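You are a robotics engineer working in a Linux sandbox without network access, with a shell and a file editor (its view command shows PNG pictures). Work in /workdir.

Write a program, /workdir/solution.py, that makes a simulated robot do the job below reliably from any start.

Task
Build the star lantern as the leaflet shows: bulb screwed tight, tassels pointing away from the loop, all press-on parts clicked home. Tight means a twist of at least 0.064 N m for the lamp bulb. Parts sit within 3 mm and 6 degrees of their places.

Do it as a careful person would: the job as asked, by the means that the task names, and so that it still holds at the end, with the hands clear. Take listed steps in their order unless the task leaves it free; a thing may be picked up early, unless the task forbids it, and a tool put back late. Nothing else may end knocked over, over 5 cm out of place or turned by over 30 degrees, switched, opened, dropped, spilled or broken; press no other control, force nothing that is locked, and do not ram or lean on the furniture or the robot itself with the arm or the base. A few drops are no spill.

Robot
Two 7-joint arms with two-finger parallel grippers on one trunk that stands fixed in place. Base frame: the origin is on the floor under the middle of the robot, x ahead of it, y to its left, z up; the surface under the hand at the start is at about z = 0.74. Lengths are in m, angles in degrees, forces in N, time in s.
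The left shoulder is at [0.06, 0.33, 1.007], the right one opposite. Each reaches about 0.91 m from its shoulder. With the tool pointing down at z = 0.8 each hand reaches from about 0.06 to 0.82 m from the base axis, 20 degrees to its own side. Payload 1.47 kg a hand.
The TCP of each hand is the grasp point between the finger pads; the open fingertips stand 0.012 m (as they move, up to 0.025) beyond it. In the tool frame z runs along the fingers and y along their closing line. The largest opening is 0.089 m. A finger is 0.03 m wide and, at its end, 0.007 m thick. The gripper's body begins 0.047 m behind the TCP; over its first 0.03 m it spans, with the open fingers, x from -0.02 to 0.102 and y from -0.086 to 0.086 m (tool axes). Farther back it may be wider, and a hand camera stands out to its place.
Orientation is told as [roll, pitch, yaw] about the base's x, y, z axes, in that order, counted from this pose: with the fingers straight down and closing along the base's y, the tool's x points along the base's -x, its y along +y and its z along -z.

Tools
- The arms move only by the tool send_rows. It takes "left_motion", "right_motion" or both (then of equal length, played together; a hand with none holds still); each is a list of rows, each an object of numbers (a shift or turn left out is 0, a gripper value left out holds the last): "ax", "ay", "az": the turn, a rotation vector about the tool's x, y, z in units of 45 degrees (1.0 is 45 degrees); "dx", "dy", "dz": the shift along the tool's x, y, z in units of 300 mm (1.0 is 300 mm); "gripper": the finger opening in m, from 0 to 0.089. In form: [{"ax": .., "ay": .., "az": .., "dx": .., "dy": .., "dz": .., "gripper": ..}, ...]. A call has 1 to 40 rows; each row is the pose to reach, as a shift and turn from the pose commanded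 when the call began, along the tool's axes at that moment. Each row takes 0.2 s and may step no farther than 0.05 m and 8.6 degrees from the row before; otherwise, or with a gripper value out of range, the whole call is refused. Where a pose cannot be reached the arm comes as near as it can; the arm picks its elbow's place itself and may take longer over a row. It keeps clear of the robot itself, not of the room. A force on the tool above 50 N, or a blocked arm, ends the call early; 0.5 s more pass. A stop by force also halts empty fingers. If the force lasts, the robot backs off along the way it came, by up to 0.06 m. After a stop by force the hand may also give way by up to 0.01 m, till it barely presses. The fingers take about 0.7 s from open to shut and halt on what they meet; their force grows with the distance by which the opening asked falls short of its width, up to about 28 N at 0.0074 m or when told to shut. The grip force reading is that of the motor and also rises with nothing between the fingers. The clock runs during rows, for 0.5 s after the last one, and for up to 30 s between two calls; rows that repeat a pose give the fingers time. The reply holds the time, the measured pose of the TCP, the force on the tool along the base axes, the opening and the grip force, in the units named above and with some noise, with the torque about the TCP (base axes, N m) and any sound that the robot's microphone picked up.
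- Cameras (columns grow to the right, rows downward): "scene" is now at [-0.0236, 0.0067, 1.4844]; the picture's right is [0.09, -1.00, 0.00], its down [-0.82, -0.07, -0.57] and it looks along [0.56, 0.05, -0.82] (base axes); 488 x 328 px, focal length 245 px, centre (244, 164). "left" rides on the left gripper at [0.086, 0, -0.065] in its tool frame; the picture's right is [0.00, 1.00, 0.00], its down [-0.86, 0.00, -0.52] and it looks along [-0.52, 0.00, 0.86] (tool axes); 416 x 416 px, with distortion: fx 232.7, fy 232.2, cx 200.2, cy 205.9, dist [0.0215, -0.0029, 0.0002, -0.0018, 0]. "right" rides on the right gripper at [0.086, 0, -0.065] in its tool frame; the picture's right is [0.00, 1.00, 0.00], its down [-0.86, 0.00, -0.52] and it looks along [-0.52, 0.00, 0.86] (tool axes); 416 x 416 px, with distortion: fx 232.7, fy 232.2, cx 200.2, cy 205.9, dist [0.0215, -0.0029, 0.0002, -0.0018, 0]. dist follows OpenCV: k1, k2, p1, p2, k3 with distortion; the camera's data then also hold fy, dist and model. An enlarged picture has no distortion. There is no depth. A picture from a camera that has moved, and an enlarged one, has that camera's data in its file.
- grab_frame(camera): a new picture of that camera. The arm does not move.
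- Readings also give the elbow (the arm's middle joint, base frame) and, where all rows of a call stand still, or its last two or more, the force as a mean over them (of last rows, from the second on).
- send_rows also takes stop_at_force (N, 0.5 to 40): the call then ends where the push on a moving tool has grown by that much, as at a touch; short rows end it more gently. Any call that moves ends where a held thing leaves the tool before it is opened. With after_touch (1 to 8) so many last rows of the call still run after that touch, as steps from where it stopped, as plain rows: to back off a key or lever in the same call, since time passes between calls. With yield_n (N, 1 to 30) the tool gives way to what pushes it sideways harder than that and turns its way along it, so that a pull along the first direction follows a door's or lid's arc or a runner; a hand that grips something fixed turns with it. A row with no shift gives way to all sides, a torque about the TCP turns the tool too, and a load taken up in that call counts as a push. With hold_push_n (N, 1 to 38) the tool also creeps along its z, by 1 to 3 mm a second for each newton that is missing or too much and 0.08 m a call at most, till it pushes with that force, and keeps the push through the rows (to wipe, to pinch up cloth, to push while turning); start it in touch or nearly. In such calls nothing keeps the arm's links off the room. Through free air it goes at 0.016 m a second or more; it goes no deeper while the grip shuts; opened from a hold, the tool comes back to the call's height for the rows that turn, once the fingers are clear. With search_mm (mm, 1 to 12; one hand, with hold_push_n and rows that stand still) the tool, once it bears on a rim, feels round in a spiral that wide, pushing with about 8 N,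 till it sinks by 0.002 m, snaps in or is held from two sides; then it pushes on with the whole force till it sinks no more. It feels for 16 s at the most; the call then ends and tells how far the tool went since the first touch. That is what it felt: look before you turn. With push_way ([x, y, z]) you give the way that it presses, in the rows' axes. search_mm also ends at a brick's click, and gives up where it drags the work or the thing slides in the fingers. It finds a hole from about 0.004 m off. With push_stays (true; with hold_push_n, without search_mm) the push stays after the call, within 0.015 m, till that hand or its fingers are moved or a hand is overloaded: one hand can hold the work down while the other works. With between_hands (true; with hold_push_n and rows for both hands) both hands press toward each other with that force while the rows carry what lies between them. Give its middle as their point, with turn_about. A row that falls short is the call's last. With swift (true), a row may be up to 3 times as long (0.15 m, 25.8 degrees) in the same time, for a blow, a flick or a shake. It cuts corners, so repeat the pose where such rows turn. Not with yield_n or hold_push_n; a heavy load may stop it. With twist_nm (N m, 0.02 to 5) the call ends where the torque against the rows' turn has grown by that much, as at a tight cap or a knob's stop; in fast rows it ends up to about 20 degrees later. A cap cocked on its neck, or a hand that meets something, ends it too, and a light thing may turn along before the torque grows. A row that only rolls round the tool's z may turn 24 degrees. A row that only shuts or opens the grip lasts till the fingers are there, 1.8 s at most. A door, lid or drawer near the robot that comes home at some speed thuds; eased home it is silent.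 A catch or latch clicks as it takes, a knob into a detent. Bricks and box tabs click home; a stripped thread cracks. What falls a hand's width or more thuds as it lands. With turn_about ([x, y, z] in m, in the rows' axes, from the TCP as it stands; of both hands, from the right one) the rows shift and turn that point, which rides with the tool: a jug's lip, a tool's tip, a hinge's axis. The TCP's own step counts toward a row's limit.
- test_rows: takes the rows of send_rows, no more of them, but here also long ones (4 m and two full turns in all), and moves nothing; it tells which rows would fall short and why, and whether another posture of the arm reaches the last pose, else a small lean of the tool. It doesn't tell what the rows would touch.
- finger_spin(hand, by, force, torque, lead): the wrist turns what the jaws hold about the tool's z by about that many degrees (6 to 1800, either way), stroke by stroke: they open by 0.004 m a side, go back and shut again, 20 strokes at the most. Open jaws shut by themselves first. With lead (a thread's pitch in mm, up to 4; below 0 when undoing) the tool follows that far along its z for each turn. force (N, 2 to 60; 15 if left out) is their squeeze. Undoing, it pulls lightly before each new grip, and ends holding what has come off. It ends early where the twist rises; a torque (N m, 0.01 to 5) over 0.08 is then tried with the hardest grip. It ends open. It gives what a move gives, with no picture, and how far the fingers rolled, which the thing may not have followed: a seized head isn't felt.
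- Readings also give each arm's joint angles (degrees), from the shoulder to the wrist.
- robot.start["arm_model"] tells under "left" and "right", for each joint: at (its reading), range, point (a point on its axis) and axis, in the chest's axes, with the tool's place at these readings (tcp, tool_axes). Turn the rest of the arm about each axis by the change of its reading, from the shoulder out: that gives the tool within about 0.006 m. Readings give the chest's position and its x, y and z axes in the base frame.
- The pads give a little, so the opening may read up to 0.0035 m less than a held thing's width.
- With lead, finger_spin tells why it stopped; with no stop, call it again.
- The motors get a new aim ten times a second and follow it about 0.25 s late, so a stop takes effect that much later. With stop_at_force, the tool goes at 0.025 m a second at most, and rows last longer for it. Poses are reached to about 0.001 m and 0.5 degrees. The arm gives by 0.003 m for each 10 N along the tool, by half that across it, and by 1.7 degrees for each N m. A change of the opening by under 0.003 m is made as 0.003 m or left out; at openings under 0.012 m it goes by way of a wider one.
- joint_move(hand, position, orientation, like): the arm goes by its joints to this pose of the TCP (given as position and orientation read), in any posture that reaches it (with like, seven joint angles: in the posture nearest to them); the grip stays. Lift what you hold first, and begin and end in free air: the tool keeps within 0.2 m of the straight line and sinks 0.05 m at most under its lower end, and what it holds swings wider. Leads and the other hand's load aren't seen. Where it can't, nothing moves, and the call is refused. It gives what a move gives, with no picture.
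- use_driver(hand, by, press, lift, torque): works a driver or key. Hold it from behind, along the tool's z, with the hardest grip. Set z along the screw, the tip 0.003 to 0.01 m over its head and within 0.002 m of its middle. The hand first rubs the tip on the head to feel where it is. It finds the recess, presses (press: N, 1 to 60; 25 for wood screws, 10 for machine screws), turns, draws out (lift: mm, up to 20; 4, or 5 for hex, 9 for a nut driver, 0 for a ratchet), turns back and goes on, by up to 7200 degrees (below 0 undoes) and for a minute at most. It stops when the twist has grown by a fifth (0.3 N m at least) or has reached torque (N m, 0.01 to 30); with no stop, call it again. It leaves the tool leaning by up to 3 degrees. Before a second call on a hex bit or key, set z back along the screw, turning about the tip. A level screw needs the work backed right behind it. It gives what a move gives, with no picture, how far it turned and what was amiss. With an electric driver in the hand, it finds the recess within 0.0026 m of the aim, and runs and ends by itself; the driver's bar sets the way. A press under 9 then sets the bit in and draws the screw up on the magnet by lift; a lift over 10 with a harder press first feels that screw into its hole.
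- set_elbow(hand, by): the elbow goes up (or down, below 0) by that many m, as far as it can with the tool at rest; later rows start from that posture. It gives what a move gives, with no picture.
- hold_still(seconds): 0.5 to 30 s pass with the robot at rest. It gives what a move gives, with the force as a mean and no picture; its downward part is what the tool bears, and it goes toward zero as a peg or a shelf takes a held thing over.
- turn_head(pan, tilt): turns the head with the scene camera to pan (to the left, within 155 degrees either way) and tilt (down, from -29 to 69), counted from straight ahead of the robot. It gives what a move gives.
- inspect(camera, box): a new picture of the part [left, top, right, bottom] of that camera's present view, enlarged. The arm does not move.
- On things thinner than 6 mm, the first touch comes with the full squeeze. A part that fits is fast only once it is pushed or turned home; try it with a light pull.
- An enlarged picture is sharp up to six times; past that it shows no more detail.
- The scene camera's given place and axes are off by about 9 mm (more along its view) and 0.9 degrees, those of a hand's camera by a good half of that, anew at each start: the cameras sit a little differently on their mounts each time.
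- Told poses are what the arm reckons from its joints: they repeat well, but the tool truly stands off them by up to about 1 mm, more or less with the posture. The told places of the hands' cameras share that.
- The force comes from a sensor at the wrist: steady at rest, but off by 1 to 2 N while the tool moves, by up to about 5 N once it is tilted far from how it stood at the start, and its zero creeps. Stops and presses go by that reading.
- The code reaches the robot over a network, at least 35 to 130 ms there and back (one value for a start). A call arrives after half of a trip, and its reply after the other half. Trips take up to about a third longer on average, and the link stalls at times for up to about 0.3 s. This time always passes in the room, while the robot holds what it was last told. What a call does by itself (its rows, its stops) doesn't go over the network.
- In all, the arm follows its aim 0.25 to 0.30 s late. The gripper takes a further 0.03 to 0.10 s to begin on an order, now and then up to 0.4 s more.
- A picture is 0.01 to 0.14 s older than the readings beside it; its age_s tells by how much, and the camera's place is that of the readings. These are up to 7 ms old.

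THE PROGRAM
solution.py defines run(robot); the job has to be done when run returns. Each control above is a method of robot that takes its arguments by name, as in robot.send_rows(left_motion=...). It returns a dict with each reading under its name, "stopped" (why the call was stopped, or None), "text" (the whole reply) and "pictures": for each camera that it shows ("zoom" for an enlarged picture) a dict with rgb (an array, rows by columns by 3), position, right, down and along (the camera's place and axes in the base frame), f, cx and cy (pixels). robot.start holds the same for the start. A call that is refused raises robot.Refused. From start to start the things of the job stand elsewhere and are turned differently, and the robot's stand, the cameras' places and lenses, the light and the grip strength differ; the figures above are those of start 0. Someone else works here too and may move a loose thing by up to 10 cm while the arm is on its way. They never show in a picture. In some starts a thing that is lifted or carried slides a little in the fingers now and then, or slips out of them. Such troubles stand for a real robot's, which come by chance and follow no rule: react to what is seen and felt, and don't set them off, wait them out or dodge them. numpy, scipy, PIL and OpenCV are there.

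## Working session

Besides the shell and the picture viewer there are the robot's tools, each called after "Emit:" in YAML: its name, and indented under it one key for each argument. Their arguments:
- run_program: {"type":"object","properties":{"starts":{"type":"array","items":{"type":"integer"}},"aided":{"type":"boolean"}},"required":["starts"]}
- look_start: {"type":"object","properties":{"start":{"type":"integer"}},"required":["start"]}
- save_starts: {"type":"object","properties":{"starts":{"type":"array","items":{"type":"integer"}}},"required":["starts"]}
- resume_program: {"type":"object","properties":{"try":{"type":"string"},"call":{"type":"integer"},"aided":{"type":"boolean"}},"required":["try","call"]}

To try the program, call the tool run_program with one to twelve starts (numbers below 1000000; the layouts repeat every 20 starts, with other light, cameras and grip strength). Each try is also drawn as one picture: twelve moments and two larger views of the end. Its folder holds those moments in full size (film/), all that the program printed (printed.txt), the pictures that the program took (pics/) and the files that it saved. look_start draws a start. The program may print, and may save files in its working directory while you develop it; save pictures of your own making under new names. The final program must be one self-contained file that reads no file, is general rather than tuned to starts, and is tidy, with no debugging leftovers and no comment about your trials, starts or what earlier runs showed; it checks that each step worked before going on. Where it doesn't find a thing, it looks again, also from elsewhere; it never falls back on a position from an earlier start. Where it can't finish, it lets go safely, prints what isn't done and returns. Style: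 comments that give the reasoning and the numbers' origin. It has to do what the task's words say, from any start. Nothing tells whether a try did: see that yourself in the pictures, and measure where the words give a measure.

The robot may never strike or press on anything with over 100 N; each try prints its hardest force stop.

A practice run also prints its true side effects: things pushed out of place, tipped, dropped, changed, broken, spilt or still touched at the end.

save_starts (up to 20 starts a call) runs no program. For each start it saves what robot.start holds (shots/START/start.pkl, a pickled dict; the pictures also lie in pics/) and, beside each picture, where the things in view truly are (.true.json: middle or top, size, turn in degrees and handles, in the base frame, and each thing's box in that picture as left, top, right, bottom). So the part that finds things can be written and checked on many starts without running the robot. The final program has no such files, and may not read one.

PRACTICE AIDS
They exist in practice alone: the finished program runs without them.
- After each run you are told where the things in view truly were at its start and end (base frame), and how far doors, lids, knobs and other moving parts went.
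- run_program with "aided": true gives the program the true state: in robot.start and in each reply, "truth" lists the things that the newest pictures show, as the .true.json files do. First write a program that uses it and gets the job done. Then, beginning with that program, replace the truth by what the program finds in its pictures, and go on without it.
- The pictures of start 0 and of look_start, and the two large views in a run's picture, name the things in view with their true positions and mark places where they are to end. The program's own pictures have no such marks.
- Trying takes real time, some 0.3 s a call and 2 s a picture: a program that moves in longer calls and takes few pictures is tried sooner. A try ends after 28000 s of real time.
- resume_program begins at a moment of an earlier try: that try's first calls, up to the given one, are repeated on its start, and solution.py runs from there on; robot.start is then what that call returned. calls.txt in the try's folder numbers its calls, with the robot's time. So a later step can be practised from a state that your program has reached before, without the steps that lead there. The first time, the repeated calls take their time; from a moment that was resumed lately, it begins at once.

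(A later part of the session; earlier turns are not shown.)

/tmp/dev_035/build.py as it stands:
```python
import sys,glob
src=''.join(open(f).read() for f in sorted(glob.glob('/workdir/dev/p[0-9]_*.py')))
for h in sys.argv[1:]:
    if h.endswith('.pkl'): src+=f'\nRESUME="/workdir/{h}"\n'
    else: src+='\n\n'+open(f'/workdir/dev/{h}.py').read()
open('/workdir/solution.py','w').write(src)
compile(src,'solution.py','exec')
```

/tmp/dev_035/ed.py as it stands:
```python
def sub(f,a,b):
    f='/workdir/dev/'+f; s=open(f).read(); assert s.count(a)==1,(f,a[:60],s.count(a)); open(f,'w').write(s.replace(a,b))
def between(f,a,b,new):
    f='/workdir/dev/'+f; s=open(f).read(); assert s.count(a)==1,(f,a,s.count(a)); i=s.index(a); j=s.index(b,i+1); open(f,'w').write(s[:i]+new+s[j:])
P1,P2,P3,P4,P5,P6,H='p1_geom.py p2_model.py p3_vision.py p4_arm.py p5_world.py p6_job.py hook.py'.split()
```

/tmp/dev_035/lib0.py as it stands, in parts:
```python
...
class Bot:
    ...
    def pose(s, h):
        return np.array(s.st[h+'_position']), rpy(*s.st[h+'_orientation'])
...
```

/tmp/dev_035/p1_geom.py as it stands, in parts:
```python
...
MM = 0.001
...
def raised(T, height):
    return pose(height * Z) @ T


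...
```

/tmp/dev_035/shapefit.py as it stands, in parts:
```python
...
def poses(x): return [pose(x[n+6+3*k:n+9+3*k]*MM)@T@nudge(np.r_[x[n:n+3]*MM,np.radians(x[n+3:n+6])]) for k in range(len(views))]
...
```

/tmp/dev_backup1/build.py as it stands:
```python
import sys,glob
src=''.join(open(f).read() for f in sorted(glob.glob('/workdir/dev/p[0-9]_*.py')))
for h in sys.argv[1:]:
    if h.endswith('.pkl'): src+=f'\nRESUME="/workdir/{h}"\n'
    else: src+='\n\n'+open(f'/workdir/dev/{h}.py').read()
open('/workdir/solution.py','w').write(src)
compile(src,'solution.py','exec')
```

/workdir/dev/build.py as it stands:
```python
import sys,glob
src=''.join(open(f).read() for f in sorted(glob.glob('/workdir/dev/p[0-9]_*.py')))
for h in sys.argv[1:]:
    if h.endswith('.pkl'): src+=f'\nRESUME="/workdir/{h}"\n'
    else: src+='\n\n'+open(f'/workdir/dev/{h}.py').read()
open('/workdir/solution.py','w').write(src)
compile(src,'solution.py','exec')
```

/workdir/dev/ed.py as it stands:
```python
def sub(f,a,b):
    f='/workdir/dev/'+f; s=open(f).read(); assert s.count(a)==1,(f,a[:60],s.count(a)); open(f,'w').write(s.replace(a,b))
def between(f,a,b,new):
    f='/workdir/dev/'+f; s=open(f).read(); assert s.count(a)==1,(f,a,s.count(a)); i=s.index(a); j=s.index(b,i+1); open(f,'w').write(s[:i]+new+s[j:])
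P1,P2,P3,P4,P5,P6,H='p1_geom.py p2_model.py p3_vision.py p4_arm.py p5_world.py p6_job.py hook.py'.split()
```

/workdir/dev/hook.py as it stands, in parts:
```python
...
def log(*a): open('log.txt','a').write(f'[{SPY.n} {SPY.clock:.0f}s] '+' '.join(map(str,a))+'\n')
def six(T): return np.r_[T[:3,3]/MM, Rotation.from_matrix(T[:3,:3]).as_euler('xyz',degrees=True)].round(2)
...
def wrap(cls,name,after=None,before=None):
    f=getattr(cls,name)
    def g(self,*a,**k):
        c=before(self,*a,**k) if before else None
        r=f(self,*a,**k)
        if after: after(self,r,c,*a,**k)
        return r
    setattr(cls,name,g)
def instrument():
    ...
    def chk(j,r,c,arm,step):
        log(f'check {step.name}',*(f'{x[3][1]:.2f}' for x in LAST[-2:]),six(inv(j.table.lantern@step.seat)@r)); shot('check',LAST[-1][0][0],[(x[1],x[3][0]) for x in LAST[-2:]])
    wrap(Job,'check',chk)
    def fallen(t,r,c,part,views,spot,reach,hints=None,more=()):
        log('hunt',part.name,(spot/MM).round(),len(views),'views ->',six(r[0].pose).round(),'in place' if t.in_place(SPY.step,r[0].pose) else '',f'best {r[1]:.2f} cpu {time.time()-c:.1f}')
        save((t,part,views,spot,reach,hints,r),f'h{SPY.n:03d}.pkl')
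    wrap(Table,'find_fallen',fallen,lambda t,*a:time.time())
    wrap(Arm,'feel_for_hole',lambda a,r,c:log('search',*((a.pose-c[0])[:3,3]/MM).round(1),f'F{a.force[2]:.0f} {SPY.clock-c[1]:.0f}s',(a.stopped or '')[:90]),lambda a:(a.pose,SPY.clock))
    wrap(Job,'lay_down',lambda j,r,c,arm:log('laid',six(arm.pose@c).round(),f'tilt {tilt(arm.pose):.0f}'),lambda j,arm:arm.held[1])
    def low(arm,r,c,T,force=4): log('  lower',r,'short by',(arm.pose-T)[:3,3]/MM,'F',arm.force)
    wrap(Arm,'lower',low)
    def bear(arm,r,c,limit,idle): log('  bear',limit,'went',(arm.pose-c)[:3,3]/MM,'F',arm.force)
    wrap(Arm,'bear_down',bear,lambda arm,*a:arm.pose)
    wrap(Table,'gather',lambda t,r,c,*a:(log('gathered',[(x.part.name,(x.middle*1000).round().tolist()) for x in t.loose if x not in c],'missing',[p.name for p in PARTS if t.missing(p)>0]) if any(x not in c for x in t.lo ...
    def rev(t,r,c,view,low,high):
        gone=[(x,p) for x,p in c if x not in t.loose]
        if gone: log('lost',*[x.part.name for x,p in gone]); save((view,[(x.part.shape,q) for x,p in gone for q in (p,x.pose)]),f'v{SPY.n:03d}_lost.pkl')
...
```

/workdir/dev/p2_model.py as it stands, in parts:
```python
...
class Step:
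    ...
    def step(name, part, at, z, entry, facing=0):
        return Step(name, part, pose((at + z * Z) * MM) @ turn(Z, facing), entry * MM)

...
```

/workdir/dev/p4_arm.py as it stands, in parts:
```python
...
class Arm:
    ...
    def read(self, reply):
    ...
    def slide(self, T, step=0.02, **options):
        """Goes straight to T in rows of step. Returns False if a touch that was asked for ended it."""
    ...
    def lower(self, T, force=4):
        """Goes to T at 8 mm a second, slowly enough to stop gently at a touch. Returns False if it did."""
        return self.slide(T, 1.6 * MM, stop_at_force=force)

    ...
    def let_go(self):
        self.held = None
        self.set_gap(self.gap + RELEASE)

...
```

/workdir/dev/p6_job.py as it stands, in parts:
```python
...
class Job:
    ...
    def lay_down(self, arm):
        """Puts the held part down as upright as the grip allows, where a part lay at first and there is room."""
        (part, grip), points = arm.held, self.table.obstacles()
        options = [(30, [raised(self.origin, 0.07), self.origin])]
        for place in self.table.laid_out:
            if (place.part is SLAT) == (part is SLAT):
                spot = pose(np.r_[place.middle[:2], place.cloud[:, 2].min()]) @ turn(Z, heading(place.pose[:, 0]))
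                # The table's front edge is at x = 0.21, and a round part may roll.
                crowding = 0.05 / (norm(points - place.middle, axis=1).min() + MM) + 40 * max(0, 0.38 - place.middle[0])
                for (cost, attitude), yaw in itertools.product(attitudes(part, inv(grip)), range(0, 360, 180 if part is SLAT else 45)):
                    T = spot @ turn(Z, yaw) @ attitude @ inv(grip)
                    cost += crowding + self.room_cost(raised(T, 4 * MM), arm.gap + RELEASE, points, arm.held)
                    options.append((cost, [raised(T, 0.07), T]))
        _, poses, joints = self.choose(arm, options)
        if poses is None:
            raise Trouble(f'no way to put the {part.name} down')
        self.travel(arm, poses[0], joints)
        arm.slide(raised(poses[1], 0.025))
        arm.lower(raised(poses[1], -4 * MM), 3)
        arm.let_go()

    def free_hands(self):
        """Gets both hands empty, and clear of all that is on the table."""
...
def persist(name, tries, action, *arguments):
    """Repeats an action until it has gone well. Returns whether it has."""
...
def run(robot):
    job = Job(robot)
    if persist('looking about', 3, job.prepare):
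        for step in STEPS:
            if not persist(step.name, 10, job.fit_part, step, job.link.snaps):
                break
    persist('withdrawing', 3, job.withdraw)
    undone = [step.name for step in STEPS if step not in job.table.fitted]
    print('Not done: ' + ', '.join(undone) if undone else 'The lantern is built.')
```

```bash
cd /workdir && cat > /tmp/e.py <<'EOF'
exec(open('/workdir/dev/ed.py').read())
sub(P6,"        arm.lower(raised(poses[1], -4 * MM), 3)\n        arm.let_go()\n","        arm.lower(raised(poses[1], -4 * MM), 3)\n        arm.let_go()\n        arm.slide(arm.aim @ pose(-0.03 * Z), 8 * MM)  # going straight up, a finger under the part would tip it back\n")
sub(P6,"persist(step.name, 10,","persist(step.name, 15,")
sub(H,"wrap(Job,'lay_down',lambda j,r,c,arm:log('laid',six(arm.pose@c).round()","wrap(Job,'lay_down',lambda j,r,c,arm:log('laid',six(arm.pose@pose(.03*Z)@c).round()")
EOF
python /tmp/e.py && echo "CAP=90" > dev/cap.py && python dev/build.py hook cap runs/037_start29/job215.pkl
```

```text
(no output)
```

Emit:
resume_program:
  try: "037_start29"
  call: 215
  aided: true

```text
start 29: the program ran to its end; ended at 613 s after 92 calls; force stops 0; side effects: star rosette is still touched; picture: runs/038_start29/film.png
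truly, at the start (base frame, m): lantern back middle [0.629, -0.05, 0.766], turned -90.0 degrees; star slat middle [0.626, 0.154, 0.757], turned -3.0 degrees; star slat middle [0.574, 0.203, 0.757], turned 0.0 degrees; star slat middle [0.587, 0.265, 0.757], turned 0.0 degrees; star slat middle [0.591, 0.302, 0.757], turned 0.0 degrees; star slat middle [0.591, 0.397, 0.748], turned -5.0 degrees; spacer bead middle [0.572, -0.266, 0.749], turned -84.0 degrees; rosette middle [0.729, -0.548, 0.748], turned -11.0 degrees; rosette middle [0.628, -0.576, 0.748], turned -85.0 degrees; rosette middle [0.514, -0.263, 0.748], turned 48.0 degrees; rosette middle [0.594, -0.366, 0.748], turned 138.0 degrees; rosette middle [0.789, -0.257, 0.748], turned 57.0 degrees; lamp bulb middle [0.442, -0.102, 0.754], turned 49.0 degrees; lamp shade middle [0.451, -0.358, 0.764], turned 31.0 degrees; centre star middle [0.788, -0.342, 0.747], turned -172.0 degrees; tassel middle [0.418, -0.212, 0.751], turned 132.0 degrees
truly, at the end (base frame, m): lantern back middle [0.628, -0.05, 0.766], turned -90.0 degrees; star slat middle [0.63, -0.013, 0.753], turned 161.0 degrees; star slat middle [0.586, -0.073, 0.759], turned -54.0 degrees; star slat middle [0.656, -0.05, 0.765], turned 90.0 degrees; star slat middle [0.586, -0.027, 0.771], turned -126.0 degrees; star slat middle [0.629, -0.087, 0.777], turned -162.0 degrees; spacer bead middle [0.742, -0.05, 0.765], turned -160.0 degrees; rosette middle [0.729, -0.548, 0.748], turned -11.0 degrees; rosette middle [0.742, -0.051, 0.789], turned -30.0 degrees; rosette middle [0.594, -0.366, 0.748], turned 138.0 degrees; rosette middle [0.517, 0.024, 0.842], turned 120.0 degrees; lamp bulb middle [0.617, -0.05, 0.774], turned 98.0 degrees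; lamp shade middle [0.617, -0.05, 0.782], turned -90.0 degrees; centre star middle [0.788, -0.342, 0.747], turned -172.0 degrees; tassel middle [0.418, -0.212, 0.751], turned 132.0 degrees; tassel middle [0.822, -0.499, 0.749], turned -77.0 degrees
slat 5: the slat has to be laid down anew first
EXC
```

```bash
cd /workdir && python dev/sum.py 038_start29 | head -4 | cut -c1-250; python dev/build.py hook inj cfg
```

```text
## 038_start29

215 slat 5: LTURN(ln0,t0) v1.9 !!the slat has to be laid down anew first take
230 slat 5: laid[583 390 748 50 0 176 40] hunt(583 390 739 1 0 177 0.89) L(ln0,t1) v0.6 h.89 v3.1 ok.76/.75
```

Emit:
run_program:
  starts: [23,25,20,27]
  aided: true

```text
start 23: the program ran to its end; ended at 2519 s after 802 calls; force stops 0; side effects: none; picture: runs/039_start23/film.png
truly, at the start (base frame, m): lantern back middle [0.479, -0.043, 0.766], turned -167.0 degrees; star slat middle [0.429, 0.177, 0.757], turned 0.0 degrees; star slat middle [0.436, 0.218, 0.757], turned 0.0 degrees; star slat middle [0.437, 0.265, 0.757], turned 0.0 degrees; star slat middle [0.391, 0.301, 0.757], turned 0.0 degrees; star slat middle [0.396, 0.375, 0.755], turned -15.0 degrees; rosette middle [0.29, -0.446, 0.748], turned -170.0 degrees; rosette middle [0.454, -0.313, 0.748], turned -126.0 degrees; rosette middle [0.563, -0.518, 0.748], turned 90.0 degrees; rosette middle [0.506, -0.48, 0.748], turned 169.0 degrees; rosette middle [0.257, -0.127, 0.75], turned -99.0 degrees; lamp bulb middle [0.279, -0.346, 0.752], turned 154.0 degrees; lamp shade middle [0.408, -0.448, 0.764], turned -140.0 degrees; centre star middle [0.352, -0.539, 0.747], turned -62.0 degrees; tassel middle [0.646, -0.37, 0.749], turned 28.0 degrees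; tassel middle [0.581, -0.289, 0.749], turned -175.0 degrees
truly, at the end (base frame, m): lantern back middle [0.477, -0.043, 0.766], turned -167.0 degrees; star slat middle [0.513, -0.036, 0.753], turned -95.0 degrees; star slat middle [0.445, -0.007, 0.759], turned 49.0 degrees; star slat middle [0.483, -0.07, 0.765], turned 13.0 degrees; star slat middle [0.49, 0.003, 0.771], turned -23.0 degrees; star slat middle [0.441, -0.052, 0.777], turned -60.0 degrees; spacer bead middle [0.502, -0.155, 0.765], turned 20.0 degrees; rosette middle [0.599, -0.044, 0.783], turned -48.0 degrees; rosette middle [0.524, 0.082, 0.77], turned -136.0 degrees; rosette middle [0.38, 0.05, 0.789], turned -168.0 degrees; rosette middle [0.367, -0.096, 0.777], turned -137.0 degrees; rosette middle [0.502, -0.155, 0.789], turned -167.0 degrees; lamp shade middle [0.474, -0.033, 0.782], turned 132.0 degrees; centre star middle [0.499, -0.09, 0.77], turned -34.0 degrees; tassel middle [0.646, -0.37, 0.749], turned 28.0 degrees; tassel middle [0.581, -0.289, 0.749], turned -175.0 degrees
slat 3: the slat slipped out of the fingers
slat 4: the slat slipped out of the fingers
slat 5: the slat has to be laid down anew first
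rosette 1: the rosette slipped out of the fingers
star: the star slipped out of the fingers
star: no star was found
star: no star was found
EXC

start 25: the program ran to its end; ended at 1095 s after 592 calls; force stops 0; side effects: none; picture: runs/039_start25/film.png
truly, at the start (base frame, m): lantern back middle [0.49, 0.001, 0.766], turned -89.0 degrees; star slat middle [0.432, 0.198, 0.752], turned -3.0 degrees; star slat middle [0.44, 0.254, 0.757], turned 1.0 degrees; star slat middle [0.424, 0.299, 0.757], turned 0.0 degrees; star slat middle [0.433, 0.351, 0.757], turned -6.0 degrees; star slat middle [0.471, 0.454, 0.743], turned 3.0 degrees; spacer bead middle [0.588, -0.19, 0.749], turned -110.0 degrees; rosette middle [0.381, -0.219, 0.748], turned -144.0 degrees; rosette middle [0.583, -0.261, 0.748], turned -167.0 degrees; rosette middle [0.454, -0.203, 0.748], turned 57.0 degrees; rosette middle [0.296, 0.085, 0.75], turned -166.0 degrees; rosette middle [0.454, -0.433, 0.748], turned 4.0 degrees; lamp bulb middle [0.245, -0.122, 0.752], turned 93.0 degrees; lamp shade middle [0.384, -0.316, 0.764], turned 47.0 degrees; centre star middle [0.564, -0.415, 0.747], turned -124.0 degrees; tassel middle [0.28, -0.32, 0.749], turned 83.0 degrees
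truly, at the end (base frame, m): lantern back middle [0.489, -0.001, 0.766], turned -90.0 degrees; star slat middle [0.491, 0.036, 0.753], turned 162.0 degrees; star slat middle [0.448, -0.024, 0.759], turned -54.0 degrees; star slat middle [0.517, -0.001, 0.765], turned -90.0 degrees; star slat middle [0.448, 0.022, 0.771], turned -126.0 degrees; star slat middle [0.491, -0.038, 0.777], turned 18.0 degrees; spacer bead middle [0.604, 0.0, 0.765], turned -77.0 degrees; rosette middle [0.518, -0.12, 0.777], turned -150.0 degrees; rosette middle [0.378, -0.075, 0.789], turned 120.0 degrees; rosette middle [0.377, 0.072, 0.77], turned 60.0 degrees; rosette middle [0.603, 0.0, 0.789], turned 91.0 degrees; rosette middle [0.517, 0.118, 0.783], turned 150.0 degrees; lamp shade middle [0.479, -0.001, 0.782], turned -91.0 degrees; centre star middle [0.481, -0.001, 0.812], turned -90.0 degrees; tassel middle [0.315, 0.029, 0.753], turned -91.0 degrees; tassel middle [0.316, -0.031, 0.753], turned -91.0 degrees
bulb: the fingers missed the bulb
slat 5: the slat slipped out of the fingers
rosette 1: the rosette slipped out of the fingers
rosette 2: the rosette slipped out of the fingers
rosette 3: the rosette slipped out of the fingers
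rosette 4: the rosette slipped out of the fingers
rosette 4: the rosette has to be laid down anew first
The lantern is built.

start 20: the program ran to its end; ended at 1121 s after 615 calls; force stops 0; side effects: none; picture: runs/039_start20/film.png
truly, at the start (base frame, m): lantern back middle [0.529, 0.1, 0.766], turned -90.0 degrees; star slat middle [0.49, 0.31, 0.757], turned 4.0 degrees; star slat middle [0.51, 0.364, 0.757], turned -1.0 degrees; star slat middle [0.487, 0.415, 0.757], turned 0.0 degrees; star slat middle [0.475, 0.458, 0.757], turned -5.0 degrees; star slat middle [0.449, 0.521, 0.757], turned -5.0 degrees; spacer bead middle [0.642, -0.13, 0.749], turned -30.0 degrees; rosette middle [0.338, 0.037, 0.75], turned -17.0 degrees; rosette middle [0.448, -0.099, 0.748], turned -77.0 degrees; rosette middle [0.594, -0.211, 0.748], turned -70.0 degrees; rosette middle [0.446, -0.164, 0.748], turned 123.0 degrees; rosette middle [0.534, -0.336, 0.748], turned 105.0 degrees; lamp bulb middle [0.364, -0.147, 0.752], turned 95.0 degrees; lamp shade middle [0.675, -0.239, 0.764], turned -62.0 degrees; centre star middle [0.462, -0.232, 0.747], turned 11.0 degrees; tassel middle [0.312, -0.089, 0.75], turned 170.0 degrees
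truly, at the end (base frame, m): lantern back middle [0.531, 0.1, 0.766], turned -90.0 degrees; star slat middle [0.531, 0.138, 0.753], turned -18.0 degrees; star slat middle [0.489, 0.077, 0.759], turned -54.0 degrees; star slat middle [0.559, 0.101, 0.765], turned -90.0 degrees; star slat middle [0.488, 0.123, 0.771], turned -126.0 degrees; star slat middle [0.531, 0.063, 0.777], turned 18.0 degrees; spacer bead middle [0.644, 0.101, 0.765], turned -61.0 degrees; rosette middle [0.645, 0.1, 0.789], turned 90.0 degrees; rosette middle [0.419, 0.174, 0.77], turned -89.0 degrees; rosette middle [0.558, -0.019, 0.777], turned -60.0 degrees; rosette middle [0.419, 0.027, 0.789], turned -150.0 degrees; rosette middle [0.558, 0.219, 0.783], turned 60.0 degrees; lamp shade middle [0.52, 0.1, 0.782], turned 150.0 degrees; centre star middle [0.52, 0.103, 0.812], turned -18.0 degrees; tassel middle [0.357, 0.13, 0.753], turned -89.0 degrees; tassel middle [0.357, 0.071, 0.753], turned -90.0 degrees
slat 1: the slat slipped out of the fingers
rosette 3: the rosette slipped out of the fingers
rosette 5: the rosette has to be laid down anew first
tassel 1: the tassel slipped out of the fingers
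tassel 2: the tassel slipped out of the fingers
The lantern is built.

start 27: the program ran to its end; ended at 1052 s after 579 calls; force stops 0; side effects: none; picture: runs/039_start27/film.png
truly, at the start (base frame, m): lantern back middle [0.579, 0.05, 0.766], turned -90.0 degrees; star slat middle [0.49, 0.272, 0.757], turned -4.0 degrees; star slat middle [0.533, 0.321, 0.757], turned 0.0 degrees; star slat middle [0.537, 0.365, 0.757], turned 0.0 degrees; star slat middle [0.567, 0.402, 0.757], turned 0.0 degrees; star slat middle [0.615, 0.5, 0.743], turned -22.0 degrees; spacer bead middle [0.587, -0.215, 0.749], turned 45.0 degrees; rosette middle [0.483, -0.17, 0.748], turned 15.0 degrees; rosette middle [0.6, -0.427, 0.748], turned -160.0 degrees; rosette middle [0.44, -0.267, 0.748], turned -161.0 degrees; rosette middle [0.534, -0.268, 0.748], turned 69.0 degrees; lamp bulb middle [0.639, -0.294, 0.752], turned -37.0 degrees; lamp shade middle [0.78, -0.277, 0.764], turned 177.0 degrees; centre star middle [0.37, -0.202, 0.747], turned 116.0 degrees; tassel middle [0.434, -0.361, 0.749], turned -174.0 degrees; tassel middle [0.447, -0.489, 0.749], turned -85.0 degrees
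truly, at the end (base frame, m): lantern back middle [0.581, 0.051, 0.766], turned -90.0 degrees; star slat middle [0.582, 0.087, 0.753], turned -18.0 degrees; star slat middle [0.539, 0.028, 0.759], turned -54.0 degrees; star slat middle [0.609, 0.05, 0.765], turned 90.0 degrees; star slat middle [0.539, 0.073, 0.771], turned 54.0 degrees; star slat middle [0.582, 0.013, 0.777], turned -162.0 degrees; spacer bead middle [0.696, 0.051, 0.765], turned 104.0 degrees; rosette middle [0.695, 0.05, 0.789], turned -90.0 degrees; rosette middle [0.469, -0.023, 0.789], turned -91.0 degrees; rosette middle [0.609, 0.169, 0.783], turned 150.0 degrees; rosette middle [0.469, 0.124, 0.77], turned 121.0 degrees; rosette middle [0.609, -0.068, 0.777], turned 60.0 degrees; lamp bulb middle [0.57, 0.051, 0.774], turned -82.0 degrees; lamp shade middle [0.57, 0.051, 0.782], turned -89.0 degrees; centre star middle [0.571, 0.048, 0.812], turned -162.0 degrees; tassel middle [0.407, 0.08, 0.753], turned -89.0 degrees
slat 4: the slat slipped out of the fingers
bead: the bead slipped out of the fingers
bead: the bead is not seen in its place
rosette 1: the rosette slipped out of the fingers
rosette 4: the rosette slipped out of the fingers
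tassel 1: the tassel slipped out of the fingers
The lantern is built.
```

```bash
cd /workdir && wc -l dev/p*.py && ls runs | tail -20
```

```text
  175 dev/p1_geom.py
  193 dev/p2_model.py
  345 dev/p3_vision.py
  201 dev/p4_arm.py
  252 dev/p5_world.py
  723 dev/p6_job.py
 1889 total
034_start6
034_start7
034_start8
035_start2
035_start3
035_start4
035_start9
036_start0
036_start3
036_start4
036_start9
037_start24
037_start29
037_start3
037_start5
038_start29
039_start20
039_start23
039_start25
039_start27
```

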